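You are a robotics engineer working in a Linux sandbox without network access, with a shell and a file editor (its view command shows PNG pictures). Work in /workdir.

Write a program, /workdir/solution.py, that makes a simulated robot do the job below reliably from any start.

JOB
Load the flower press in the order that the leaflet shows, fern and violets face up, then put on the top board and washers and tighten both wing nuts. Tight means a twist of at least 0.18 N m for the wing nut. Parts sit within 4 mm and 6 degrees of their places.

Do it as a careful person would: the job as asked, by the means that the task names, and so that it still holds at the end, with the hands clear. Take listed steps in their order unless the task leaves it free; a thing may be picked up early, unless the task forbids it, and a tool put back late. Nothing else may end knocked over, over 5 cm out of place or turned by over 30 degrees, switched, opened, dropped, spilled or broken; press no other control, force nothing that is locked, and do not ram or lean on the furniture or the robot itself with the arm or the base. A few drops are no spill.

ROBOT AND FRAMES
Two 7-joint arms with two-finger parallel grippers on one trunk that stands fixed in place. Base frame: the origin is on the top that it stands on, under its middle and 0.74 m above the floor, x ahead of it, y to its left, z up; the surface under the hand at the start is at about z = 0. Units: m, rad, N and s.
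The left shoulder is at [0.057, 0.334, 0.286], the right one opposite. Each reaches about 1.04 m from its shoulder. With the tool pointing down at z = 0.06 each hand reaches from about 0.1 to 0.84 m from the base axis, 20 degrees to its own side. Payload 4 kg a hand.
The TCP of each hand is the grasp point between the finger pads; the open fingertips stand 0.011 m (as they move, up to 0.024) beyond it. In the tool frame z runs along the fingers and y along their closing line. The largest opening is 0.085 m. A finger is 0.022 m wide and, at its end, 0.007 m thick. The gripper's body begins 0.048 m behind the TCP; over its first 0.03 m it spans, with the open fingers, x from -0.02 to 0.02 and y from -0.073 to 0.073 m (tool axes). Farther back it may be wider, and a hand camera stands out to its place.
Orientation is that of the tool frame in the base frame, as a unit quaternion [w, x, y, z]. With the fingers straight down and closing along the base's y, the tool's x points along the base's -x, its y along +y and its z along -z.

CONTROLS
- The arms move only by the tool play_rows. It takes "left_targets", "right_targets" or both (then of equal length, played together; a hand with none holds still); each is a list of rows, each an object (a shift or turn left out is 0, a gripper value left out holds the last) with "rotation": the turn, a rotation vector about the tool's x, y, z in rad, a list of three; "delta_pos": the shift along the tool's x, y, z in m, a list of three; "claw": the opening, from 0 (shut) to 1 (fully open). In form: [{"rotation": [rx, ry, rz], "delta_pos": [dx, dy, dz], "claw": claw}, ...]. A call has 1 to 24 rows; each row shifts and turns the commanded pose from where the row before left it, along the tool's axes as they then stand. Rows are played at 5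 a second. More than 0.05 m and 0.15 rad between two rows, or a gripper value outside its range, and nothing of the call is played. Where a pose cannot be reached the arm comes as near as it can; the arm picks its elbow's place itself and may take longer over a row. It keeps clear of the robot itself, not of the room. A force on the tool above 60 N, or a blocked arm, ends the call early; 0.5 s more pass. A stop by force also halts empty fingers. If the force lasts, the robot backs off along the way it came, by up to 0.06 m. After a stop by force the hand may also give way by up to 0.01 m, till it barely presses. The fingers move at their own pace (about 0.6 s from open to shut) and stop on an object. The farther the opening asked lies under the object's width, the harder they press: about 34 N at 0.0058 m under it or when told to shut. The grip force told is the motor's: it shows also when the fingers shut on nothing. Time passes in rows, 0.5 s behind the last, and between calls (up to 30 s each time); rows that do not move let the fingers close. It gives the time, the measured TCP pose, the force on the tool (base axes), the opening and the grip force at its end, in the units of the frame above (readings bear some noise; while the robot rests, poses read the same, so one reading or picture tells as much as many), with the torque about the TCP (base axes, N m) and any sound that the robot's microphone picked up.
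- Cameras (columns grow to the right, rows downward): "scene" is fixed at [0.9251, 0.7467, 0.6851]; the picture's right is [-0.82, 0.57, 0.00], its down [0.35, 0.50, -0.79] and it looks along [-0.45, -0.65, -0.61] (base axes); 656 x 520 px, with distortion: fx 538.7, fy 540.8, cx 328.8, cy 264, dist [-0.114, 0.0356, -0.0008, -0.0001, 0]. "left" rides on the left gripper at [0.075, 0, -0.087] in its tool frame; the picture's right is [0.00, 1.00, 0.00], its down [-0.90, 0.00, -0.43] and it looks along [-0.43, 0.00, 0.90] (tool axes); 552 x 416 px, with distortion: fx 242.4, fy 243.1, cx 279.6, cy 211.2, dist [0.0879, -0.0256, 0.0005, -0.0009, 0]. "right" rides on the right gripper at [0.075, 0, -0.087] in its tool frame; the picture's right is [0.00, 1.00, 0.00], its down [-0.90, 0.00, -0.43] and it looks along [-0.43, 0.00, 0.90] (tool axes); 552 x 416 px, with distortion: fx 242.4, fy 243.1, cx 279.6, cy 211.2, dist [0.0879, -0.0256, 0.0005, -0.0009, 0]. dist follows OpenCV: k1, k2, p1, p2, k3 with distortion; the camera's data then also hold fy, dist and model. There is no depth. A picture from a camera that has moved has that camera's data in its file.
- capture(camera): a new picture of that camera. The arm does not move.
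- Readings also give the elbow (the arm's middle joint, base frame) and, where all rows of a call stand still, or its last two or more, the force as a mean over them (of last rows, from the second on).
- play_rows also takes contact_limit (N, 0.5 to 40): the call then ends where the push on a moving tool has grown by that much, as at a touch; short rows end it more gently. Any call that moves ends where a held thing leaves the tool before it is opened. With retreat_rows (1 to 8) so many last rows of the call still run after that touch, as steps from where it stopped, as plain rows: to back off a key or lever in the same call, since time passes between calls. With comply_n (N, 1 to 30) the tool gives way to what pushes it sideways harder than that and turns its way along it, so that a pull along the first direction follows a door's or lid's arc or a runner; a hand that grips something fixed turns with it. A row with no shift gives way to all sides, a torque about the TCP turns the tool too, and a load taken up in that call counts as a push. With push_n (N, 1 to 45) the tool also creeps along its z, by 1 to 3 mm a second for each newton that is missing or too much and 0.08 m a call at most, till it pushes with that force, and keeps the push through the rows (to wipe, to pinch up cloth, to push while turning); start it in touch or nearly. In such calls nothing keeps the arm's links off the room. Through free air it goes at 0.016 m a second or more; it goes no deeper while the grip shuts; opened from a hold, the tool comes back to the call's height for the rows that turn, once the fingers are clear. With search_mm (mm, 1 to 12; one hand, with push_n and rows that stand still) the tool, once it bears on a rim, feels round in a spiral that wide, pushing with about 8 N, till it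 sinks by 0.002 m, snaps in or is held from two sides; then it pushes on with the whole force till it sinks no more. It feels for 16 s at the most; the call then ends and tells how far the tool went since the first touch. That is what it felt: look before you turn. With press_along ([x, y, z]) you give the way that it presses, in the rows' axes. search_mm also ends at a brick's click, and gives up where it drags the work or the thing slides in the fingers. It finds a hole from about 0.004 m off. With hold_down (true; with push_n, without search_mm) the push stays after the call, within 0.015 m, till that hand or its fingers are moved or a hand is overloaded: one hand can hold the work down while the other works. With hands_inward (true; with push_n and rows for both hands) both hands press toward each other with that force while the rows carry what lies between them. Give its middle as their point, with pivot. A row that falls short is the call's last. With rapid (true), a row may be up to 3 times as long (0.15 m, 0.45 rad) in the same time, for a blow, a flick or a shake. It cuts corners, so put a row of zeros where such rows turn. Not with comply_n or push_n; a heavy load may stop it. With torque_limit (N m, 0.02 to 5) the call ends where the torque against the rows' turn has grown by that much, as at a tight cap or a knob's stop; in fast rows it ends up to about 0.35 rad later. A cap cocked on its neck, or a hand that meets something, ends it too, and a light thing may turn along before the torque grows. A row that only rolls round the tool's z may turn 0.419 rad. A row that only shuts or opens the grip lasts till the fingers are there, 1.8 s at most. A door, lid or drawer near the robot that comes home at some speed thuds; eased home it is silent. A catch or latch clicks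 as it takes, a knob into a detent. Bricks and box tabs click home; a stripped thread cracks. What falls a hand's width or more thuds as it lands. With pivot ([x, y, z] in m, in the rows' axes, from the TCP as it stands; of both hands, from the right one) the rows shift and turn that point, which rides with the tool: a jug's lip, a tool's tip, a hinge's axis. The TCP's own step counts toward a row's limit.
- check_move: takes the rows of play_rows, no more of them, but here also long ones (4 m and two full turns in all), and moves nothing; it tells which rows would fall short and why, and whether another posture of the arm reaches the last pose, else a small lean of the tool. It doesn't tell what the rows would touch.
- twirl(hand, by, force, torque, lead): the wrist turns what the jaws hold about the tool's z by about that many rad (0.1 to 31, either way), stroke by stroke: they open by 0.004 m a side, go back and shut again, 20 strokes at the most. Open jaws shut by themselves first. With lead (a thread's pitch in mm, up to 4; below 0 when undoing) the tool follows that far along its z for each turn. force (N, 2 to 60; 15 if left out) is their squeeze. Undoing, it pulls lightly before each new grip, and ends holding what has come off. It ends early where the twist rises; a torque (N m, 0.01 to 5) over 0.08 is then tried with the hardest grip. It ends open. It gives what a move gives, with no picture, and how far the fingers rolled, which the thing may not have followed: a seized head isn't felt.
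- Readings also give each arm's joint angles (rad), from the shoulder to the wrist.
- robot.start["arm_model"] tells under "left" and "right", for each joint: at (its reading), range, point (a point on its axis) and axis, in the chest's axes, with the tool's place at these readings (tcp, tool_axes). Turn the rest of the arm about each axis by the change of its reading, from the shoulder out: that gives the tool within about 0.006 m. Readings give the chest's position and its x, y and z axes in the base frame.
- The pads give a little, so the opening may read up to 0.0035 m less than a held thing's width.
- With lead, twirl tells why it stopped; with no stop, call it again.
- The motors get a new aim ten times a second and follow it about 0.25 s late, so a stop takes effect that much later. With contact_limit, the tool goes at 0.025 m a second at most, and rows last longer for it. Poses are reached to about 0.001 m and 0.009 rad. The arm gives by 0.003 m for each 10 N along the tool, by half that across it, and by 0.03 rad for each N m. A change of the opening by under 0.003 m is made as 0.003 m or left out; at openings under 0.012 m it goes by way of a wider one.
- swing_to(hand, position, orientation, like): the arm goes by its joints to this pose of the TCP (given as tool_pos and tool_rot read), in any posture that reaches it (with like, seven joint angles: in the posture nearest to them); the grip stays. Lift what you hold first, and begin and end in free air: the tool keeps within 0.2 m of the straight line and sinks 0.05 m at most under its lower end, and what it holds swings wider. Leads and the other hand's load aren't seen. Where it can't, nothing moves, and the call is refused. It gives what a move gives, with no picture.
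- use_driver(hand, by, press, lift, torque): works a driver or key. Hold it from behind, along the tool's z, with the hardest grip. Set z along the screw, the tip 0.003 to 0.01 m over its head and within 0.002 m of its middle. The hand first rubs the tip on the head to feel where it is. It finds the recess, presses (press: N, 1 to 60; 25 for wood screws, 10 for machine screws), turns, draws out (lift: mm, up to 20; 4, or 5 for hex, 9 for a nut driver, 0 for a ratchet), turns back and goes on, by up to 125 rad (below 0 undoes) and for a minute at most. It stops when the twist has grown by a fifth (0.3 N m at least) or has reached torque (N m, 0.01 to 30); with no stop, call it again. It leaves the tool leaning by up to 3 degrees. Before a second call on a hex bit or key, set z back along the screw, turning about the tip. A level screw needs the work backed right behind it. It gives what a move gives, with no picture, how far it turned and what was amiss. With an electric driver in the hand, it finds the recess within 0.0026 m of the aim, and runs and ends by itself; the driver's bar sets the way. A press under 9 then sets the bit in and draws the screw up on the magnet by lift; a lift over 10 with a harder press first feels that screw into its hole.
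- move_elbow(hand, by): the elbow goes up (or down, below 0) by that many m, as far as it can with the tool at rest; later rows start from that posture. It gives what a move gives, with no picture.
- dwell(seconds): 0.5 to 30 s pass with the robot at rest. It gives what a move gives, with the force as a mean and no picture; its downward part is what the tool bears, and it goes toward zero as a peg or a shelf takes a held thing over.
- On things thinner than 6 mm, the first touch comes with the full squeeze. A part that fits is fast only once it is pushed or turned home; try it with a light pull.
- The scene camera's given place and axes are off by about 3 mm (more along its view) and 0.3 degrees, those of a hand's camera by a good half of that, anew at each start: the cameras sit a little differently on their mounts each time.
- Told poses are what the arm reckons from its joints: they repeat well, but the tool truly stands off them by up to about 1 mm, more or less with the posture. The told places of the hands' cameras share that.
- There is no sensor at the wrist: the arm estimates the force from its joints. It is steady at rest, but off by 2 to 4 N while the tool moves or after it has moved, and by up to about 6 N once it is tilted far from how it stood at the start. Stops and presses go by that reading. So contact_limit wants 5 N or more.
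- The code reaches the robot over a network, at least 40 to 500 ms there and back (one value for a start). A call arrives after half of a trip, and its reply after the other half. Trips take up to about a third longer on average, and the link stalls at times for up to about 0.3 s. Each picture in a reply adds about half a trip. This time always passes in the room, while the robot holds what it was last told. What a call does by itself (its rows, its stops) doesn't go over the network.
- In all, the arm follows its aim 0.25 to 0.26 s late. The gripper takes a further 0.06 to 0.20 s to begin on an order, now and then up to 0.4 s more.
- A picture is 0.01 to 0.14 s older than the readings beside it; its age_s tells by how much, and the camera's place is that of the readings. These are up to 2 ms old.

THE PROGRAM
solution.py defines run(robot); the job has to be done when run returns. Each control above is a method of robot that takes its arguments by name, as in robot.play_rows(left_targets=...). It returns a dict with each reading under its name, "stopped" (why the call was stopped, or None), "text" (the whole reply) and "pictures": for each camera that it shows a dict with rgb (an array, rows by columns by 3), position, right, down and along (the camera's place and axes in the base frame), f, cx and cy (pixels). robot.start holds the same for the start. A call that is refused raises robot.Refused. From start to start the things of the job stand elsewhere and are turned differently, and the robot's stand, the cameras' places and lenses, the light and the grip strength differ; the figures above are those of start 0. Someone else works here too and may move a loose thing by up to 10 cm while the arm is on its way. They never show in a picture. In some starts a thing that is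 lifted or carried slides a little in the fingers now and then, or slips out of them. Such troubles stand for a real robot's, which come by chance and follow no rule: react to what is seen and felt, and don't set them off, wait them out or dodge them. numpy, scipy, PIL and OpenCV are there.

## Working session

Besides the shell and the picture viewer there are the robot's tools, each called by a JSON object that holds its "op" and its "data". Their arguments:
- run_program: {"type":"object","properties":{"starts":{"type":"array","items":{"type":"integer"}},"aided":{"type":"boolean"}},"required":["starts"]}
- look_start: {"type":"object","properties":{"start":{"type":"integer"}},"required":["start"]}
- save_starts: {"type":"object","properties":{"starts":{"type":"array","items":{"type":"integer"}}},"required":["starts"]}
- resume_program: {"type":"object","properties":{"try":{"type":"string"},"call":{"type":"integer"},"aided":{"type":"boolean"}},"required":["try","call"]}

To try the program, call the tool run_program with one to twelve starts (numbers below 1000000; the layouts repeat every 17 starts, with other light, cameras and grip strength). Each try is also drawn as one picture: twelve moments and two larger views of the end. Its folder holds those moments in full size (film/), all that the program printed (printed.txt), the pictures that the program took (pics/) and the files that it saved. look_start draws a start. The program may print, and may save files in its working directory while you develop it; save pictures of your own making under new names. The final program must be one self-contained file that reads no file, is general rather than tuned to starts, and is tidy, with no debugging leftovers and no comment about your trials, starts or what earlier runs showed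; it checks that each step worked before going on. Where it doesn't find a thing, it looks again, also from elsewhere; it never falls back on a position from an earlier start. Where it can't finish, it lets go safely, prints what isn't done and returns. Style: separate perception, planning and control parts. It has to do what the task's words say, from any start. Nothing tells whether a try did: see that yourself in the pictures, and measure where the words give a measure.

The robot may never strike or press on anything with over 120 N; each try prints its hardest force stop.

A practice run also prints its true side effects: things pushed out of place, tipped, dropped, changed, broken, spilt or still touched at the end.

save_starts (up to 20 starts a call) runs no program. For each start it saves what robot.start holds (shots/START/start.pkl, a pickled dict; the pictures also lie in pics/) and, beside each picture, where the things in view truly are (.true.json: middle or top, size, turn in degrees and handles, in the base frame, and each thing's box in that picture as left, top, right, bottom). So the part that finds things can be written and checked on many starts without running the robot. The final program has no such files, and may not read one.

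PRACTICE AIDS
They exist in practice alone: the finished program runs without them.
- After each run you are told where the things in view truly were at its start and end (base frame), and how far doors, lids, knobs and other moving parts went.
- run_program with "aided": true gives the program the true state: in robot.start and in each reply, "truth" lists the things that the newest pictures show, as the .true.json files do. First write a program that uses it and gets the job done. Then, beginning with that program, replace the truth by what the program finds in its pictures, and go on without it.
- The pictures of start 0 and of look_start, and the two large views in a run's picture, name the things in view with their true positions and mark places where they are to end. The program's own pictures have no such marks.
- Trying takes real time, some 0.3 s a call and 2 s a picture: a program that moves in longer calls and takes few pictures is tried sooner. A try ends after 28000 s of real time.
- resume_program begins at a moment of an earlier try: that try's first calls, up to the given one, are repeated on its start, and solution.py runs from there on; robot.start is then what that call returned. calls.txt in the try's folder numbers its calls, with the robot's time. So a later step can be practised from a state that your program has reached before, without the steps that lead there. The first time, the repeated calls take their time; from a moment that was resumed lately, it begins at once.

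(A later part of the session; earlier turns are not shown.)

```bash
cd /workdir && cat src/21_grasps.py src/30_control.py
```

```text
# ======================================================================================
# Planning: grasps and places to set things down
# ======================================================================================

POINTING_DOWN = np.diag([-1.0, 1.0, -1.0])
TIP_CLEARANCE = 0.001
PITCH_RANGE = np.radians([-42, 60])     # beyond it the hand's body or camera would meet the table
LEVEL_WINGS = np.radians(9)             # a steeper nut twists out of a grasp on its wing tips
TIP_BITE = 0.009                        # how far the fingertips reach past a nut's wing tips
FOOT_GRIP = 0.017                       # from a nut's foot to where a pad bears on both its wings
SWEEP_GAP = 0.06
NUT_GAP = NUT_SPAN + 0.012              # at this opening the fingers go round a nut without touching it
FEELING_TURN = 0.6                      # how far the hand turns on to feel whether a nut is tight
ALL_YAWS = np.radians(np.arange(0, 360, 15))
SELF_RIGHTING = np.radians(24)          # a nut that is let go within this of upright stands up


@dataclass
class Grasp:
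    pose: np.ndarray
    width: float
    opening: float
    cost: float = 0.0
    feel: bool = False                  # whether the fingertips have to find the ground by touch
    pinch: float = 0.0                  # how far up the thing's own axis the pads have it between them


def fingertip_points(*gaps):
    """Points on the lower edges of both fingers at these openings, in tool axes."""
    return np.array([(x, side * (gap / 2 + out), fingertip_depth(gap) - back) for gap in gaps for side in (1, -1)
                     for x in (-PAD_HALF_WIDTH, 0, PAD_HALF_WIDTH)
                     for out, back in ((0, 0), (0.007, 0), (0, 0.012), (0.010, 0.012), (0.013, 0.025))])


def clear_of_ground(grasp, layout, but=None):
    """Lifts a grasp till the fingers, open or shut, are above the ground. Returns by how much."""
    points = tool_frame(grasp.pose).to_world(fingertip_points(*np.linspace(grasp.width, grasp.opening, 3)))
    lift = max(0.0, TIP_CLEARANCE - (points[:, 2] - layout.ground_height(points, but)).min())
    grasp.pose = raised(grasp.pose, lift)
    return lift


def flat_grasps(thing, width, underside, offsets, yaws, layout):
    """Grasps across a flat thing, with the fingertips a little under it where there is room."""
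    grasps = []
    for yaw, offset, spare in itertools.product(yaws, offsets, (0.016, 0.008)):
        frame = thing.moved(np.zeros(3), yaw * UP)
        depth = underside + 0.0045 - fingertip_depth(width)
        grasp = Grasp(tool_pose(frame.to_world([-offset, 0, -depth]), frame.axes @ POINTING_DOWN), width, width + spare)
        lift = clear_of_ground(grasp, layout, thing)
        grasp.feel = lift > 0.0015 + underside / 2
        grasp.cost = 4000 * lift + 500 * abs(offset - offsets[0]) + 60 * grasp.feel + 8 * ((spare < 0.01) != grasp.feel)
        if lift < 0.0055 + max(underside, WASHER_THICKNESS):
            grasps.append(grasp)
    return grasps


def layer_grasps(layer, layout):
    """The top board is taken a little off its middle, so that the camera sees its end."""
    length, width, thickness = LAYER_SIZE[layer.kind]
    offsets = (length - LAYER_SIZE["vent card"][0]) / 2 + np.arange(0, 0.07, 0.015)
    return flat_grasps(layer, width, thickness, offsets, (0, np.pi), layout)


def washer_grasps(washer, layout):
    return flat_grasps(washer, 2 * WASHER_RADIUS, 0.0, [0.0], ALL_YAWS, layout)


def upright_pitch(held):
    """The tool's pitch at which a nut that is held by its wing tips stands upright."""
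    return np.arctan2(held.axes[0, 2], -held.axes[2, 2])


def by_its_foot(held):
    return abs(held.axes[1, 2]) > 0.7


def tip_grasps(nut, layout):
    """Grasps on both wing tips, if these are level. For a lying nut the hand leans the way that stands it up."""
    if abs(nut.axes[2, 0]) > np.sin(LEVEL_WINGS):
        return []
    upright, depth, grasps = nut.tilt < 0.1, fingertip_depth(NUT_SPAN), []
    tips = nut.to_world([[side * NUT_SPAN / 2, 0, WING_TIP_HEIGHT] for side in (1, -1)])
    pitches = np.radians(np.arange(-20, 21, 10) if upright else np.arange(-40, 41, 10))
    offsets = [0.0] if upright else np.arange(-7.5, 8, 1.5) / 1000
    for side, pitch, offset in itertools.product((1, -1), pitches, offsets):
        pose = np.array([*tips.mean(axis=0), nut.yaw + side * np.pi / 2, pitch, 0])
        pose = shifted(pose, -tool_axes(pose) @ [offset, 0, depth - TIP_BITE])
        grasp = Grasp(pose, NUT_SPAN, NUT_SPAN + 0.011, pinch=WING_TIP_HEIGHT)
        clear_of_ground(grasp, layout)
        frame = tool_frame(grasp.pose)
        on_pads = frame.to_local(tips)
        margin = min(depth - on_pads[:, 2].max(), PAD_HALF_WIDTH - np.abs(on_pads[:, 0]).max())
        needed = upright_pitch(nut.seen_from(frame))
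        left_over = abs(needed - np.clip(needed, *PITCH_RANGE))
        if margin > 0.0012:
            grasp.cost = 150 * abs(needed) if upright else 70 + 20 * (left_over > SELF_RIGHTING)
            grasp.cost += 150 * max(0.0, 1 - margin / 0.005) ** 2 + 500 * abs(offset)
            grasps.append(grasp)
    return grasps


def foot_grasps(nut, layout):
    """Grasps on a nut that lies on its side, between its foot and the hollow of its wings."""
    if abs(nut.tilt - np.pi / 2) > 0.27:
        return []
    slope, depth, grasps = np.arcsin(nut.axes[2, 0]), fingertip_depth(FOOT_GRIP), []
    contacts = nut.to_world([(side * PAD_HALF_WIDTH, 0, FOOT_GRIP) for side in (1, -1)] + [(0, 0, 0)])
    for side, skew, spare in itertools.product((1, -1), (0, -0.15, 0.15), (0.013, 0.009)):
        yaw = np.arctan2(*(side * nut.axes[1::-1, 2])) - np.pi / 2
        pitch = skew - slope * np.sign(heading(yaw) @ nut.axes[:, 0])
        pose = np.array([*nut.to_world(FOOT_GRIP / 2 * UP), yaw, pitch, 0])
        grasp = Grasp(backed(pose, depth - 0.005), FOOT_GRIP, FOOT_GRIP + spare, pinch=FOOT_GRIP / 2)
        clear_of_ground(grasp, layout)
        margin = depth - tool_frame(grasp.pose).to_local(contacts)[:, 2].max()
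        if margin > 0.0008:
            grasp.cost = 60 * max(0.0, 1 - margin / 0.004) ** 2 + 8 * (spare < 0.01) + 50 * abs(skew)
            grasps.append(grasp)
    return grasps


def sweeps(nut, layout):
    """(cost, start, end) of ways to push a nut with one finger from an awkward place onto open, level ground."""
    middle, ways = middle_of(nut), []
    for bearing, distance in itertools.product(np.radians(np.arange(0, 360, 20)), (0.02, 0.03, 0.045, 0.08)):
        along = heading(bearing)
        goal = middle + distance * along
        track = layout.ground_height(np.linspace(middle, goal, 6))
        if np.ptp(layout.ground_height(goal + np.vstack([ring(0.028, 0), ring(0.016, 0)]))) or np.diff(track).max() > 0:
            continue
        strain = min(reach_strain(side, np.array([*goal, 0, 0, 0])) for side in SIDES.values())
        for side, pitch in itertools.product((1, -1), (0, 0.3, -0.3, 0.6, -0.6)):
            start = np.array([*(middle + 0.005 * along), bearing + side * np.pi / 2, pitch, 0])
            tips = tool_axes(start) @ [-0.006 * np.sign(pitch), 0, fingertip_depth(SWEEP_GAP)]
            start, push = shifted(start, -tips - 0.01 * UP), (distance + 0.012) * along
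            lift = max(clear_of_ground(Grasp(shifted(start, share * push), SWEEP_GAP, SWEEP_GAP), layout)
                       for share in np.linspace(0, 1, 6))
            if lift < 0.0135 + PAD_HALF_WIDTH * abs(np.sin(pitch)) / 2:
                start = raised(start, lift)
                ways.append((4000 * lift + 300 * distance + 3 * strain, start, shifted(start, push)))
    return ways


def brass_grasps(part, layout):
    return washer_grasps(part, layout) if part.kind == "washer" else tip_grasps(part, layout) + foot_grasps(part, layout)


def tip_hold(held):
    """How a nut that one hand holds by its foot is to sit in the other hand, whose camera faces the first."""
    across = np.array([np.sign(held.axes[2, 1]), 0, 0])
    depth = fingertip_depth(NUT_SPAN) - TIP_BITE + WING_TIP_HEIGHT
    return Body(depth * UP, np.column_stack([np.cross(across, -UP), across, -UP]), held.kind)


def meeting_poses(giver_side):
    """(cost, pose) for the hand that takes a nut over in the air, each hand leaning to its own side."""
    return [(150 * z + 30 * abs(swing) + 40 * abs(pitch + 0.8), np.array([x, y, z, giver_side * np.pi / 2 + swing, pitch, 0]))
            for x, y, z in itertools.product((0.4, 0.5, 0.6), (-0.15, 0.0, 0.15), (0.11, 0.17, 0.26))
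            for swing in (0, -0.5, 0.5) for pitch in (-0.8, -0.55, -1.05)]


def resting(pose, held, gap, layout):
    """This pose, lowered or lifted till the held thing or the fingers just clear the ground."""
    frame = tool_frame(pose)
    points = np.vstack([frame.to_world(fingertip_points(gap, gap + 0.012)), corners_of(held.carried_by(frame))])
    return raised(pose, 0.0003 - (points[:, 2] - layout.ground_height(points)).min())


def free_spots(layout, others, across=RAILS_MIDDLE, height=0.0):
    """(place, yaw) on a line along each rack, clear of the layers and of these points."""
    spots = [(rack.to_world([across, y, height]), rack.yaw) for rack in layout.racks for y in (-0.123, -0.041, 0.041, 0.123)]
    taken = [layer.position for layer in layout.layers] + list(others)
    return [spot for spot in spots if all(np.linalg.norm(spot[0] - point) > 0.06 for point in taken)]


def flat_set_downs(held, layout, others):
    """(cost, pose) of ways to lay a layer across the rails, or a washer on one, where the fingers can take it again."""
    if held.kind == "washer":
        spots = [spot for side in (1, -1) for spot in free_spots(layout, others, RAILS_MIDDLE + side * RAIL_SPACING / 2)]
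        yaws, top = (np.pi / 2, -np.pi / 2), RAIL_TOP
    else:
        spots, yaws, top = free_spots(layout, others), (0, np.pi), RAIL_TOP + LAYER_SIZE[held.kind][2]
    return [(0.0, pose_for(held, Body.level(*spot[:2], top, yaw + turned))) for spot, yaw in spots for turned in yaws]


def nut_set_downs(held, gap, layout, others):
    """(cost, pose) of ways to stand a held nut up, or else to lay it on its side."""
    needed = upright_pitch(held)
    reached = np.clip(needed, *PITCH_RANGE)
    pitches = [(60 * abs(needed - pitch), pitch) for pitch in reached - np.sign(needed) * np.radians([0, 5, 10, 15])
               if abs(needed - pitch) < SELF_RIGHTING]
    pitches += [(60, needed - np.sign(needed) * np.pi / 2)] if abs(needed) > 0.8 else []
    if by_its_foot(held):
        pitches = [(0, 0.0)]
    options, spots = [], [spot for spot, _ in free_spots(layout, others)]
    for (cost, pitch), yaw, spot in itertools.product(pitches, np.radians(np.arange(0, 360, 20)), spots):
        pose = np.array([0, 0, 0, yaw, pitch, 0])
        pose = resting(shifted(pose, spot - tool_axes(pose) @ held.to_world(BRASS_MIDDLE["wing nut"])), held, gap, layout)
        fall = corners_of(held.carried_by(tool_frame(pose)))[:, 2].min() - spot[2]
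        options.append((cost + 3000 * fall, pose))
    return options


def look_pairs(grasp_pose):
    """Pairs of poses for two views of what lies at a grasp, the second of them straight behind the grasp."""
    axes = tool_axes(grasp_pose)
    behind = backed(grasp_pose, 0.065)
    shifts = [axes @ shift for shift in ([-0.07, 0, -0.005], [-0.045, 0.06, -0.005], [-0.045, -0.06, -0.005])]
    return [[shifted(behind, [*shift[:2], max(shift[2], 0.0)]), behind] for shift in shifts]


def press_lookout(press, yaw):
    """A pose along the press from which the hand sees both its sides and at least one end."""
    return np.array([*press.position[:2], TRAVEL_HEIGHT, yaw, 0, 0])


def cross_lookouts(press):
    """Poses across the press, from which the hand sees both its ends past a held layer."""
    return [np.array([*(press.position + back * heading(yaw))[:2], 0.15, yaw, 0, 0])
            for back in (CAMERA_OFFSET[0], 0.045) for yaw in (press.yaw + np.pi / 2, press.yaw - np.pi / 2)]


def holding_grasps(layout, stud):
    """Grasps across the top board at the far end from a stud, with the hand leaning away from it."""
    away = unit((layout.press.position - stud) * [1, 1, 0])
    width, grasps = LAYER_SIZE["top board"][1], []
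    for turned, lean, along in itertools.product((0, np.pi), np.radians([35, 28, 21, 14]), (0.084, 0.068)):
        yaw = layout.press.yaw + turned
        pose = np.array([0, 0, 0, yaw, lean * np.sign(heading(yaw) @ away), 0])
        pad = (layout.press.position + along * away) * [1, 1, 0] + (layout.stack_top - 0.006) * UP
        pose = shifted(pose, pad - tool_axes(pose)[:, 2] * (fingertip_depth(width) - 0.006))
        grasps.append(Grasp(pose, width, width + 0.02, 30 * abs(lean - 0.55) + 300 * (0.084 - along)))
    return grasps


def nut_strokes(nut, seat, side):
    """(cost, first pose, poses of a stroke) for turning a nut on its stud, with the pads on both sides of its hub."""
    hub = [*nut.position[:2], seat + 0.0045 + fingertip_depth(2 * HUB_RADIUS)]
    strokes = []
    for last in ALL_YAWS:
        stroke = [np.array([*hub, last + angle, 0, 0]) for angle in np.linspace(np.pi, -FEELING_TURN, 8)]
        off_centre = abs(reference_posture(side, stroke[3][None])[4][0] % (2 * np.pi) - np.pi)
        if off_centre < 1.0:
            strokes.append((40 * off_centre, np.array([*hub, last + (nut.yaw - last) % np.pi, 0, 0]), stroke))
    return strokes


def turning_sweep(side, stud):
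    """Capsules round an arm that turns a nut on this stud."""
    pose = np.array([*(stud + 0.012 * UP), 0, 0, 0])
    elbow, wrist = (joint[0] for joint in reference_posture(side, pose[None])[:2])
    return [(stud + 0.05 * UP, stud + 0.09 * UP, 0.065), (stud + 0.11 * UP, stud + 0.17 * UP, 0.101),
            (stud, wrist, 0.047), (wrist, elbow, 0.047), (elbow, shoulder(side), 0.047)]


# ======================================================================================
# Control: the arms
# ======================================================================================

MAX_ROWS = 24
TOUCH_FORCE = 7.0
TIGHTENING_TORQUE = 0.35             # twice what the job asks for, as the reading is rough
LEAST_TWIST = 0.22                   # what a nut has to bear at rest to count as tight
MOST_STROKES = 24
PARK_BEARING, PARK_DISTANCE = 0.8, 0.38


def rows_along(poses):
    """Rows for play_rows that lead through these poses."""
    axes = tool_axes(poses)
    return [{"delta_pos": (axes[i].T @ (poses[i + 1, :3] - poses[i, :3])).tolist(),
             "rotation": Rotation.from_matrix(axes[i].T @ axes[i + 1]).as_rotvec().tolist()}
            for i in range(len(poses) - 1)]


class Arm:
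    """One arm with its camera. Rows are relative to the commanded pose, so that pose is tracked here."""

    def __init__(self, robot, name, readings, layout):
        self.robot, self.name, self.readings, self.layout = robot, name, readings, layout
        self.side = SIDES[name]
        self.offset = np.zeros(3)       # from the tool's readings to where its camera's told place puts it
        self.command = np.zeros(6)
        self.command = self.pose
        self.mount = np.zeros(6)        # how the camera sits off its told place
        self.held = None                # what the fingers hold, in tool axes
        self.parked = False
        self.other = None

    def reading(self, name):
        return self.readings[f"{self.name}_{name}"]

    @property
    def pose(self):
        w, x, y, z = self.reading("tool_rot")
        axes = Rotation.from_quat([x, y, z, w]).as_matrix()
        return tool_pose(self.reading("tool_pos") + self.offset, axes, self.command[3])

    @property
    def frame(self):
        return tool_frame(self.pose)

    @property
    def gap(self):
        return self.reading("finger_gap")

    @property
    def roll(self):
        return np.pi - self.reading("joint angles")[6]

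    def capsules(self):
        """The arm as it stands, for the other arm to keep clear of."""
        frame, root, spheres = self.frame, shoulder(self.side), hand_spheres(self.gap)[:-4]
        elbow, wrist = np.array(self.reading("elbow")), frame.to_world([0, 0, -HAND_LENGTH])
        links = [(root * [1, 1, 0], root, 0.048), (root, elbow, 0.047), (elbow, wrist, 0.047),
                 (wrist, frame.to_world([0, 0, -0.17]), 0.047)]
        return links + [(at, at, radius) for at, radius in zip(frame.to_world(spheres[:, :3]), spheres[:, 3])]

    def planner(self, gap=None, alone=False):
        """A planner for this arm; alone, it assumes that the other arm will be parked."""
        others, root = self.other.capsules(), shoulder(-self.side)
        if alone:
            others = [others[0], (root, root + [0.09, 0.0, 0.41], 0.05)]
        load = self.held if self.held and self.held.kind in LAYER_SIZE else None
        return Planner(self.side, self.layout, others, gap or self.gap, load)

    def look(self):
        view = View(self.robot.capture(camera=self.name)["pictures"][self.name])
        view.tool = TOOL_IN_CAMERA.carried_by(view.camera)
        correction = 0.5 * (view.tool.position - self.pose[:3])
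        self.offset, self.command = self.offset + correction, shifted(self.command, correction)
        view.camera = view.camera.moved(self.mount[:3], self.mount[3:])
        return view.behind(*(view.tool.to_world(part) for part in finger_parts(self.gap)))

    def call(self, control, **arguments):
        try:
            reply = getattr(self.robot, control)(**arguments)
        except self.robot.Refused as refusal:
            raise Trouble(f"the {self.name} arm refused {control}: {refusal}") from refusal
        self.readings.update(reply)
        if self.held and "left the tool" in (reply["stopped"] or ""):
            kind, self.held, self.command = self.held.kind, None, self.pose
            raise Trouble(f"the {kind} slipped out of the {self.name} hand")
        return reply

    def play(self, rows, **options):
        return self.call("play_rows", **{f"{self.name}_targets": rows}, **options)

    def move(self, waypoints, gap=None, step=ROW_SHIFT, **options):
        """Moves along straight legs. Returns why the move was stopped, or None."""
        self.parked = False
        poses = path_poses([self.command, *waypoints], step)
        if len(poses) == 1:
            poses = np.array([self.command, waypoints[-1]])
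        rows = rows_along(poses)
        if gap is not None:
            rows[0]["claw"] = gap / MAX_GAP
        for first in range(0, len(rows), MAX_ROWS):
            stopped = self.play(rows[first:first + MAX_ROWS], **options)["stopped"]
            self.command = poses[min(first + MAX_ROWS, len(rows))].copy()
            error = self.pose - self.command
            if stopped or np.linalg.norm(error[:3]) > 0.012 or np.abs(error[3:]).max() > 0.06:
                self.command = self.pose
                return stopped or "it fell short"
        self.command += error * np.repeat([0.9 if np.linalg.norm(error[:3]) > 0.0015 else 0.3, 0.3], 3)
        return None

    def near(self, pose):
        """The same pose with its yaw on the hand's present turn."""
        return np.array([*pose[:3], self.command[3] + wrap(pose[3] - self.command[3]), *pose[4:]])

    def go(self, *poses, gap=None, **options):
        """Goes straight through these nearby poses."""
        stopped = self.move([self.near(pose) for pose in poses], gap, **options)
        if stopped:
            raise Trouble(f"the {self.name} arm was stopped: {stopped}")

    def rise(self, height, gap=None):
        self.go(raised(self.command, height), gap=gap)

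    def get_clear(self):
        """Lifts the hand off the table, aslant if the way straight up is barred."""
        for aside in [np.zeros(3), *ring(0.04, 0, 8)]:
            goal = shifted(self.command, aside + (TRAVEL_HEIGHT - self.command[2]) * UP)
            if self.command[2] < TRAVEL_HEIGHT - 0.015 and (not aside.any() or self.can_follow([goal])):
                self.move([goal])

    def settle(self, pose):
        """Goes to a nearby pose as exactly as the arm can."""
        for _ in range(3):
            self.go(pose)
            error = self.pose - self.near(pose)
            if np.linalg.norm(error[:2]) < 0.0005 and abs(error[3]) < 0.006:
                break

    def lower(self, pose, step=0.005):
        """Goes down to a nearby pose, but stops at a touch. Returns how far above that pose it is."""
        self.move([self.near(pose)], step=step, contact_limit=TOUCH_FORCE)
        return self.pose[2] - pose[2]

    def feel_round(self):
        """Presses down lightly and searches in a spiral till what the hand holds sinks in."""
        self.play([{}, {}], push_n=4, search_mm=5, press_along=(-UP @ self.frame.axes).tolist())
        self.command = self.pose

    def can_follow(self, waypoints):
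        """Asks the robot whether the arm would get along this way."""
        coarseness = max(1.0, path_rows([self.command, *waypoints]) / 18)
        poses = path_poses([self.command, *waypoints], ROW_SHIFT * coarseness, ROW_TURN * coarseness)
        return len(poses) == 1 or "every row is in reach" in self.robot.check_move(
            **{f"{self.name}_targets": rows_along(poses)})["text"]

    def travel(self, goal, gap=None):
        """Goes to goal by a free way."""
        self.lift_elbow()
        planner = self.planner(max(self.gap, gap or 0.0))
        for waypoints in itertools.islice(planner.routes(self.command, self.roll, goal), 6):
            if self.can_follow(waypoints):
                stopped = self.move(waypoints, gap)
                if stopped:
                    raise Trouble(f"the {self.name} arm was stopped: {stopped}")
                return
        raise NoWay(f"the {self.name} arm finds no free way")

    def lift_elbow(self):
        """Brings a sagging elbow back up, where the planner takes it to be."""
        sag = reference_posture(self.side, self.pose[None])[0][0, 2] - self.reading("elbow")[2]
        if sag > 0.06 and self.pose[2] > 0.08:
            self.call("move_elbow", hand=self.name, by=float(sag - 0.01))
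            self.command = self.pose

    def park(self):
        """Takes the hand up and aside, out of the other hand's way and of the scene camera's view."""
        if self.parked:
            return
        bearing = self.side * PARK_BEARING
        place = (shoulder(self.side) + PARK_DISTANCE * heading(bearing)) * [1, 1, 0] + HIGH_TRAVEL * UP
        for roll in (np.clip(self.roll, 2.0, 2 * np.pi - 2.0), np.pi, self.roll):
            try:
                self.travel(np.array([*place, bearing + self.side * roll, 0, 0]))
                self.parked = True
                return
            except NoWay:
                continue
        raise NoWay(f"the {self.name} arm cannot get out of the way")

    def set_gap(self, gap):
        self.play([{"claw": gap / MAX_GAP}])

    def shut(self, width, **options):
        """Closes the fingers on something of this width, in small steps so as not to knock it away."""
        gaps = np.arange(min(self.gap - 0.003, width + 0.005), width - 0.005, -0.0031)
        self.play([{}] * 3 * bool(options) + [{"claw": gap / MAX_GAP} for gap in gaps] + [{"claw": 0.0}], **options)
        self.play([{}, {}])

    def straddle(self, grasp):
        """Goes down to a grasp from just above it, with open fingers."""
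        self.go(raised(grasp.pose, 0.022), gap=grasp.opening)
        self.settle(raised(grasp.pose, 0.022))
        if self.lower(raised(grasp.pose, 0.003 * grasp.feel)) > 0.003:
            self.rise(0.05)
            raise Trouble("the fingers met something")

    def close_on(self, grasp):
        """Takes hold. For a thin thing on level ground, the fingertips slide on that ground as they shut."""
        self.straddle(grasp)
        if grasp.feel:
            self.lower(raised(grasp.pose, -0.009), step=0.0015)
            self.shut(grasp.width, push_n=TOUCH_FORCE)
            self.command = self.pose
        else:
            self.shut(grasp.width)
        if abs(self.gap - grasp.width) > 0.004:
            self.set_gap(grasp.opening)
            self.rise(0.05)
            raise Trouble("the fingers did not shut on it squarely")

    def take_over(self, pose, width):
        """Goes in along the fingers and shuts them on what the other hand holds."""
        self.settle(backed(pose, 0.035))
        blocked = self.move([self.near(pose)], step=0.005, contact_limit=TOUCH_FORCE)
        if not blocked:
            self.shut(width)
        if blocked or abs(self.gap - width) > 0.003:
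            self.set_gap(width + 0.014)
            self.go(backed(self.command, 0.07))
            raise Trouble("the hand did not get hold of what the other one offered")

    def sweep(self, start, end):
        """Goes down round a thing with open fingers and pushes it along the ground."""
        self.go(raised(start, 0.022))
        if self.lower(start) < 0.003:
            self.move([self.near(end)], step=0.005, contact_limit=TOUCH_FORCE)
            self.go(shifted(self.command, 0.004 * unit(start[:3] - end[:3])))
        self.rise(0.06)

    def spin(self, angle, gap=None, step=0.4, **options):
        """Sets the fingers, then turns them clockwise about their axis. Returns why that was stopped, or None."""
        count = int(np.ceil(abs(angle) / step))
        rows = [{"claw": gap / MAX_GAP}] if gap is not None else []
        stopped = self.play(rows + [{"rotation": [0.0, 0.0, angle / count]}] * count, **options)["stopped"]
        self.command[3] -= angle / 2 if stopped else angle
        if stopped:
            self.command = self.pose
        return stopped

    def twist(self):
        """The torque on the hand about the vertical, as a mean of some readings at rest."""
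        return np.mean([self.call("dwell", seconds=0.5)[f"{self.name}_wrist_torque"][2] for _ in range(3)])

    def feels_tight(self):
        """Eases off a nut and turns against it slowly. Returns whether it bears the twist that is asked for."""
        self.spin(-0.2)
        slack = self.twist()
        resisted = self.spin(0.2 + FEELING_TURN, step=0.05, torque_limit=TIGHTENING_TORQUE)
        return bool(resisted) and self.twist() - slack > LEAST_TWIST

    def turn_tight(self, first_stroke):
        """Turns the nut between the fingers by half turns, pushing its wings, till it is tight."""
        last_yaw = self.command[3] - first_stroke
        for _ in range(MOST_STROKES):
            if self.command[3] < last_yaw + 0.1 and self.spin(-np.pi, NUT_GAP):
                raise Trouble("the hand cannot turn back round the wing nut")
            resisted = self.spin(self.command[3] - last_yaw, 0.0, torque_limit=TIGHTENING_TORQUE)
            if self.gap < HUB_RADIUS:
                raise NotThere("there is no wing nut between the fingers")
            if (resisted or self.gap > 2 * HUB_RADIUS + 0.0015) and self.feels_tight():
                return
        raise Trouble("the wing nut does not get tight")

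    def hold(self, thing, pinch):
        """Notes what the fingers have shut on; they have centred it."""
        held = thing.seen_from(self.frame)
        held.position = held.position - [0, held.to_world(pinch * UP)[1], 0]
        if thing.kind == "washer":
            held = held.moved(np.zeros(3), np.arctan2(*(held.axes.T @ [-1, 0, 0])[1::-1]) * UP)
        elif thing.kind == "wing nut" and by_its_foot(held):
            flat = np.cross(UP, held.axes.T @ [0, np.sign(held.axes[1, 2]), 0])
            held = held.moved(pinch * UP, flat).moved(-pinch * UP, np.zeros(3))
        self.held = held

    def note_miss(self):
        """The held part has come down on a stud's tip, which tells how far from the camera it really is."""
        part = self.held.carried_by(self.frame)
        ray = middle_of(part) - self.frame.to_world(CAMERA_OFFSET)
        part.position = part.position + ray / ray[2] * np.clip(STUD_TOP - 0.0005 - part.position[2], -0.005, 0.005)
        self.held = part.seen_from(self.frame)

    def let_go(self, spare=0.014):
        self.held = None
        self.set_gap(min(MAX_GAP, self.gap + spare))
        self.play([{}])


@dataclass(eq=False)
class Option:
    """One way to do a step. It begins at the first of the free poses and goes on to those at the work."""
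    arm: Arm
    free: list
    work: list = field(default_factory=list)
    cost: float = 0.0
    gap: float = None
    detail: object = None


def ranked(options, together=False, keep_off=()):
    """Yields the options that the arms can do, the best first."""
    @cache
    def planner(arm, gap):
        made = arm.planner(gap, alone=not together)
        made.other_arm += keep_off
        return made

    def price(option):
        arm = option.arm
        poses = option.free + option.work
        return (option.cost + planner(arm, option.gap).effort(arm.command, arm.roll, option.free or poses[:1])
                + reach_strain(arm.side, poses[-1]) + 15 * (arm.parked and not arm.other.parked))

    for option in sorted(options, key=price):
        checks = planner(option.arm, option.gap)
        if all(checks.allows(np.array(poses), poses is option.work) for poses in (option.free, option.work) if poses):
            yield option


def begin(options, together=False):
    """Takes an arm to the beginning of the first of these options that it can get to, and returns that one.

    The other arm is parked first, unless the two are to work together.
    """
    for option in itertools.islice(options, 10):
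        try:
            if not together:
                option.arm.other.park()
            option.arm.travel(option.free[0], option.gap)
            return option
        except NoWay:
            continue
    raise NoWay("no arm can get there")
```

```bash
cd /workdir && cat src/40_scout.py src/42_job.py
```

```text
# ======================================================================================
# The job: looking for things
# ======================================================================================

STRAYING = 0.11                         # how far beyond the racks a lost thing is looked for
SURVEY_SPOTS = [np.array([x, y, 0.0]) for x in (0.45, 0.2, 0.7) for y in (0.0, 0.32, -0.32)]


class Scout:
    """Moves the cameras to find things, and keeps the layout up to date."""

    def __init__(self, robot, arms, layout):
        self.robot, self.arms, self.layout = robot, arms, layout
        self.brass = []                 # washers and nuts that still lie about

    def view_of(self, target, distance):
        options = [Option(arm, [viewpoint(target, distance, yaw, pitch)], cost=20 * abs(pitch - 0.3))
                   for arm in self.arms for yaw in ALL_YAWS[::2] for pitch in (0.44, 0.2, -0.1)]
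        return begin(ranked(options)).arm.look()

    def overviews(self, near=SURVEY_SPOTS[0]):
        """Yields pictures of the table: the scene camera's, then the hands' from one place after another."""
        for arm in self.arms:
            arm.park()
        yield View(self.robot.capture(camera="scene")["pictures"]["scene"])
        near = near * [1, 1, 0]
        others = [spot for spot in SURVEY_SPOTS if np.linalg.norm(spot - near) > 0.1]
        for spot in [near, *sorted(others, key=lambda spot: np.linalg.norm(spot - near))]:
            with suppress(NoWay):
                yield self.view_of(spot, 0.40 + 0.5 * self.layout.floor)

    def survey(self):
        """Finds the leaflet, the racks, the press and the layers. Returns the layers' order."""
        layout, order = self.layout, None
        kinds = [kind for kind, count in LAYER_COUNT.items() for _ in range(count)]
        for view in self.overviews():
            if order is None:
                leaflet = find_leaflet(view)
                if leaflet.score > 0.65:
                    layout.leaflet, layout.floor = leaflet, 0.0
                    reading, doubt = read_leaflet(view, leaflet, kinds)
                    order = reading if doubt < 3.5 else None
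            self.note_boxes(view)
            if order and layout.press and len(layout.racks) == 2:
                return order
        raise Trouble("the leaflet, the press or a rack is not to be seen")

    def note_boxes(self, view):
        layout = self.layout
        for rack in find_boxes(view, layout.leaflet, "rack", RACK_SIZE[2], 2, (*LAYER_SIZE, "wood", "dark")):
            if rack.score > 0.68 and all(apart(rack, known) > 0.2 for known in layout.racks):
                layout.racks.append(fit_box([view], rack))
        if layout.press is None:
            for press in find_boxes(view, layout.leaflet, "press base", BASE_SIZE[2], 3):
                if press.score > 0.68 and not self.rack_under(press):
                    layout.press = fit_box([view], press)
                    break
        for kind, count in LAYER_COUNT.items():
            for layer in find_boxes(view, layout.leaflet, kind, RAIL_TOP + LAYER_SIZE[kind][2], count + 2):
                known = [other for other in layout.layers if other.kind == kind]
                if (layer.score > 0.5 and self.rack_under(layer) and len(known) < count
                        and all(apart(layer, other) > 0.04 for other in layout.layers)):
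                    layer = fit_box([view], layer)
                    layout.layers += [layer] if layer.score > 0.4 else []
        for rack in layout.racks:
            if sum(rack.to_local(layer.position)[0] for layer in layout.layers if self.rack_under(layer) is rack) < 0:
                rack.axes = rack.axes @ turn_z(np.pi)

    def rack_under(self, thing):
        return next((rack for rack in self.layout.racks
                     if (np.abs(rack.to_local(thing.position)[:2]) < np.array(RACK_SIZE[:2]) / 2).all()), None)

    def calibrate(self, arm):
        """Learns how a hand's camera sits, by looking at the press from two opposite sides."""
        for _ in range(3):
            press = self.layout.press
            lookouts = [press_lookout(press, press.yaw + turned) for turned in (0, np.pi)] + cross_lookouts(press)[:2]
            option = begin(ranked([Option(arm, [a, b], cost=30 * np.cos(a[3] - b[3]))
                                   for a, b in itertools.permutations(lookouts, 2)]))
            views = [arm.look()]
            arm.travel(option.free[1])
            views.append(arm.look())
            found = [recognise_box([view], self.layout.leaflet, press, LYING + [0, 0, 0.005, 0, 0, 0]) for view in views]
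            if all(found) and apart(*found) < 0.012:
                guess = Body.level(*found[1].position[:2], BASE_SIZE[2], found[1].yaw, press.kind)
                arm.mount = fit_mount(views, guess)
                self.layout.press = fit_box(views, guess)
                return
            self.search_press()
        raise Trouble("the press base is not to be seen from close by")

    def search_press(self):
        layout = self.layout
        for view in self.overviews(layout.press.position):
            found = find_boxes(view, layout.leaflet, "press base", BASE_SIZE[2], 3, map(material_of, layout.stack))
            found = [press for press in found if press.score > 0.55 and apart(press, layout.press) < 0.15]
            if found:
                layout.press = Body.level(*found[0].position, layout.press.yaw + wrap(found[0].yaw - layout.press.yaw, np.pi),
                                          "press base")
                return
        raise Trouble("the press is not to be seen")

    def measure_press(self, view):
        """Updates the press's place from a view from above. Returns whether the view was good for that."""
        layout, before = self.layout, self.layout.press
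        closed = "top board" in layout.stack

        def fitted(guess):
            layout.press = Body.level(*guess.position, before.yaw + wrap(guess.yaw - before.yaw, np.pi), before.kind)
            covered = ([layout.space_of("wing nut", end) for end in (0, 1)] if closed
                       else [corners_of(layout.top_of_press)] * bool(layout.stack))
            guess = Body(layout.press.position, layout.press.axes, "closed press" if closed else before.kind)
            press = fit_box([view.behind(*covered)], guess, LYING + [0, 0, 0.0005, 0, 0, 0], 0.006)
            layout.press = Body.level(*press.position[:2], BASE_SIZE[2], press.yaw, before.kind, press.score)
            return press.score > 0.6

        if fitted(before):
            return apart(layout.press, before) < 0.004 or fitted(layout.press)
        nearby = find_boxes(view, layout.leaflet, before.kind, BASE_SIZE[2], 2, map(material_of, layout.stack))
        if not any(apart(guess, before) < 0.14 and fitted(guess) for guess in nearby):
            layout.press = before
        return False

    def view_press(self):
        press = self.layout.press
        return begin(ranked([Option(arm, [press_lookout(press, press.yaw + turned)], gap=0.07)
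                             for arm in self.arms for turned in (0, np.pi)])).arm.look()

    def locate_press(self):
        """Measures the press with an empty hand's camera. Returns the last view."""
        for _ in range(4):
            before, view = self.layout.press, self.view_press()
            if self.measure_press(view):
                return view
            if self.layout.press is before:
                self.search_press()
        raise Trouble("the press is not to be seen from close by")

    def note_stacked(self, view, kind):
        """Adds a layer of this kind to the stack if the view shows it lying flat on top. Returns whether it does."""
        layout, press = self.layout, self.layout.press
        layout.stack.append(kind)
        check = has_its_colour if kind == "top board" else lies_at
        if self.measure_press(view) and check(view, layout.top_of_press):
            return True
        layout.stack.pop()
        layout.press = press
        return False

    def pinpoint_stud(self, view, end, has_washer):
        """Corrects the closed press's place by a close view of one stud, or of the washer on it."""
        layout = self.layout
        guess = stud = layout.seat("stud", STUD_TOP, end)
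        if has_washer:
            guess = layout.seat("washer", layout.stack_top, end)
            patch = Patch(view.behind(corners_of(stud)), middle_of(guess))
        else:
            patch = Patch(view, middle_of(stud), steel_evidence)
        found = refine_brass([patch], guess, np.array([0.001, 0.001, 0, 0, 0, 0]))
        if found.score > 0.4 and apart(found, guess) < 0.0025:
            layout.press.position = layout.press.position + found.position - guess.position
        return found

    def search_layer(self, kind, near):
        """Yields places where a layer of this kind may lie, other than the known ones."""
        layout = self.layout
        tried = [layer for layer in layout.layers if layer.kind == kind]
        for view in self.overviews(near):
            found = [box for top in (0.01, 0.045) for box in find_boxes(view, layout.leaflet, kind, top, 5)]
            for layer in sorted(found, key=lambda layer: -layer.score):
                offsets = [np.cross(other.position - view.eye, unit(layer.position - view.eye)) for other in tried]
                if (layer.score > 0.45 and layout.overhang(layer.position) < STRAYING
                        and all(np.linalg.norm(offset) > 0.02 for offset in offsets)):
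                    tried.append(layer)
                    yield layer

    def examine_layer(self, guess):
        """Measures a layer that may lie anyhow, from two places."""
        options = []
        for yaw in guess.yaw + ALL_YAWS[::3]:
            middle, aside = viewpoint(guess.position + 0.05 * heading(yaw), 0.28, yaw, 0.2), heading(yaw + np.pi / 2)
            options += [Option(arm, [shifted(middle, side * aside) for side in (0.05, -0.05)], gap=MAX_GAP)
                        for arm in self.arms]
        option = begin(ranked(options))
        views = [option.arm.look()]
        option.arm.travel(option.free[1])
        layer = find_fallen(views + [option.arm.look()], self.layout.leaflet, guess)
        if layer is None:
            raise NotThere(f"no {guess.kind} lies where one was expected")
        return layer

    def brass_spots(self, view, height=0.012):
        """Leads to the loose brass parts that a view shows on the table, on the racks and on the top board."""
        layout, board = self.layout, self.layout.top_of_press
        grounds = ("table", "rack", *LAYER_SIZE)
        view = view.behind(*layout.fitted_spaces())
        spots = [spot for spot in find_brass(view.behind(corners_of(board)), layout.leaflet, height, grounds)
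                 if layout.overhang(spot.position) < STRAYING * (spot.score > 0.65) + 0.01]
        if view.tool:
            spots += [spot for spot in find_brass(view, layout.leaflet, layout.stack_top + 0.005, (*grounds, "wood"))
                      if box_distance(spot.position, board, [0.1, 0.032, 0.02]) < 0]
        return spots

    def note_brass(self, view, dismissed=()):
        """Adds what this view shows to the leads, but for places that are known or have been looked at."""
        self.brass += [spot for spot in self.brass_spots(view)
                       if spot.score > 0.4 and all(apart(spot, known) > 0.02 for known in [*self.brass, *dismissed])]

    def survey_racks(self):
        """Measures the emptied racks from close by and notes the brass parts on and round them."""
        for index, rack in enumerate(self.layout.racks):
            with suppress(NoWay):
                view = self.view_of(rack.to_world([-0.05, 0, 0]), 0.36)
                rack = fit_box([view], rack, reach=0.02)
                if rack.score > 0.4:
                    self.layout.racks[index] = rack
                self.note_brass(view)

    def search_brass(self, kind, near):
        """Yields places where a washer or a wing nut may lie: those on the press first, then the likeliest."""
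        def rank(spot):
            on_press = spot.position[2] > BASE_SIZE[2]
            return (spot.kind != kind) - 2 * on_press - spot.score + np.linalg.norm(spot.position - near)

        tried = []
        for view in itertools.chain([None], self.overviews(near)):
            if view:
                self.note_brass(view, tried)
            for spot in sorted(self.brass, key=rank):
                if spot in self.brass and spot not in tried and (spot.kind == kind or isinstance(spot, Lead)):
                    tried.append(spot)
                    yield spot


# ======================================================================================
# The job: its steps in order
# ======================================================================================

ATTEMPTS = 7


class Job:
    def __init__(self, robot):
        self.layout = Layout(floor=LEAFLET_LENGTH * np.cos(LEAFLET_LEAN) + 0.01)
        readings = dict(robot.start)
        self.arms = [Arm(robot, name, readings, self.layout) for name in SIDES]
        self.arms[0].other, self.arms[1].other = self.arms[::-1]
        self.scout = Scout(robot, self.arms, self.layout)
        self.hands = Hands(self.arms, self.layout, self.scout)
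        self.order = None

    def prepare(self, again):
        for arm in self.arms:
            if not again:
                arm.rise(HIGH_TRAVEL - arm.command[2])
        self.order = self.order or self.scout.survey()
        for arm in self.arms:
            if not arm.mount.any():
                self.scout.calibrate(arm)

    def busy_arm(self):
        return min(self.arms, key=lambda arm: arm.parked)

    def take(self, places, take_at):
        for place in places:
            with suppress(NotThere, NoWay):
                return take_at(place)
        raise Trouble("the next part is nowhere to be seen or out of reach")

    def load_layer(self, again, kind):
        layout, scout, busy = self.layout, self.scout, self.busy_arm()
        known = sorted((layer for layer in layout.layers if layer.kind == kind),
                       key=lambda layer: np.linalg.norm(layer.position - shoulder(busy.side)))
        others = scout.search_layer(kind, busy.command[:3])
        lost = again and len(known) + layout.stack.count(kind) < LAYER_COUNT[kind]
        if again and scout.note_stacked(scout.view_press() if lost else scout.locate_press(), kind):
            return
        places = itertools.chain(others, known) if lost else itertools.chain(known, others)
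        arm = self.take(places, self.hands.take_layer)
        if arm:
            self.hands.place_layer(arm)
            if not scout.note_stacked(arm.look(), kind):
                raise Trouble(f"the {kind} does not lie flat on the stack")

    def take_upright(self, kind, near):
        """Takes a washer, or a wing nut so that it can be held upright. Returns the arm, or None if it is on a stud."""
        hands = self.hands
        for _ in range(4):
            arm = self.take(self.scout.search_brass(kind, near), lambda spot: hands.take_brass(spot, kind))
            if arm and kind == "wing nut" and by_its_foot(arm.held):
                arm = hands.hand_over(arm)
            if arm is None or kind == "washer" or abs(upright_pitch(arm.held)) < 0.4:
                return arm
            hands.put_aside(arm)
            near = self.scout.brass[-1].position
        raise Trouble("the wing nut does not stand up")

    def put_on_stud(self, again, kind):
        layout, hands, near = self.layout, self.hands, self.busy_arm().command[:3]
        if again:
            view = self.scout.locate_press()
            landed = [(kind, end) for end in layout.free_ends(kind) if hands.seen_on_stud([view], kind, end)]
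            layout.fitted += landed
            if landed:
                return
            self.scout.note_brass(view)
        arm = self.take_upright(kind, near)
        if arm:
            studs = studs_of(layout.press)
            end = min(layout.free_ends(kind), key=lambda end: np.linalg.norm(studs[end] - shoulder(arm.side)))
            hands.place_brass(arm, end)
            if not hands.seen_on_stud([arm.look()], kind, end):
                raise Trouble(f"the {kind} is not on its stud")
            layout.fitted.append((kind, end))

    def tighten(self, again, end):
        layout, hands = self.layout, self.hands
        if again and not hands.seen_on_stud([self.scout.locate_press()], "wing nut", end):
            layout.fitted[:] = [fitted for fitted in layout.fitted if fitted != ("wing nut", end)]
            self.put_on_both("wing nut")
        studs = studs_of(layout.press)
        worker = max(self.arms, key=lambda arm: (studs[end] - studs[1 - end]) @ unit(shoulder(arm.side) - studs[end]))
        hands.steady_press(worker.other, end)
        hands.tighten_nut(worker, end)
        nut = hands.measure_nut_on_stud(worker, end)
        worker.park()
        worker.other.let_go()
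        worker.other.rise(0.08)
        if nut.position[2] > layout.stack_top + WASHER_THICKNESS + 0.004:
            raise Trouble("the wing nut has stuck above its washer")

    def recover(self):
        """Empties the hands and lifts them clear."""
        for arm in sorted(self.arms, key=lambda arm: -arm.command[2]):
            if not arm.held and arm.reading("finger_force") > 5:
                arm.let_go()
            arm.get_clear()
        for arm in self.arms:
            if arm.held:
                self.hands.put_aside(arm)

    def persist(self, step, *arguments):
        """Does a step, and after a trouble does it again from empty hands."""
        for attempt in range(ATTEMPTS):
            try:
                self.recover()
                return step(attempt > 0, *arguments)
            except (Trouble, ValueError, cv2.error) as trouble:
                print(f"Trouble: {trouble}.")
        raise Trouble(f"a step failed {ATTEMPTS} times")

    def load_layers(self):
        for kind in self.order:
            self.persist(self.load_layer, kind)

    def put_on_both(self, kind):
        while self.layout.free_ends(kind):
            self.persist(self.put_on_stud, kind)

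    def tighten_both(self):
        for end in (0, 1):
            self.persist(self.tighten, end)

    def leave(self):
        with suppress(Trouble):
            self.recover()
        for arm in self.arms:
            with suppress(Trouble):
                arm.park()

    def do(self):
        stages = [("finding the things", lambda: self.persist(self.prepare)),
                  ("loading the layers and the top board", self.load_layers),
                  ("finding the washers and the wing nuts", self.scout.survey_racks),
                  ("putting on the washers", lambda: self.put_on_both("washer")),
                  ("putting on the wing nuts", lambda: self.put_on_both("wing nut")),
                  ("tightening the wing nuts", self.tighten_both)]
        try:
            while stages:
                stages[0][1]()
                stages.pop(0)
            print("Done: the press is loaded and both wing nuts are tight.")
        except Trouble as trouble:
            print(f"Giving up, as {trouble}. Not done: {', '.join(name for name, _ in stages)}.")
        finally:
            self.leave()


def run(robot):
    Job(robot).do()
```

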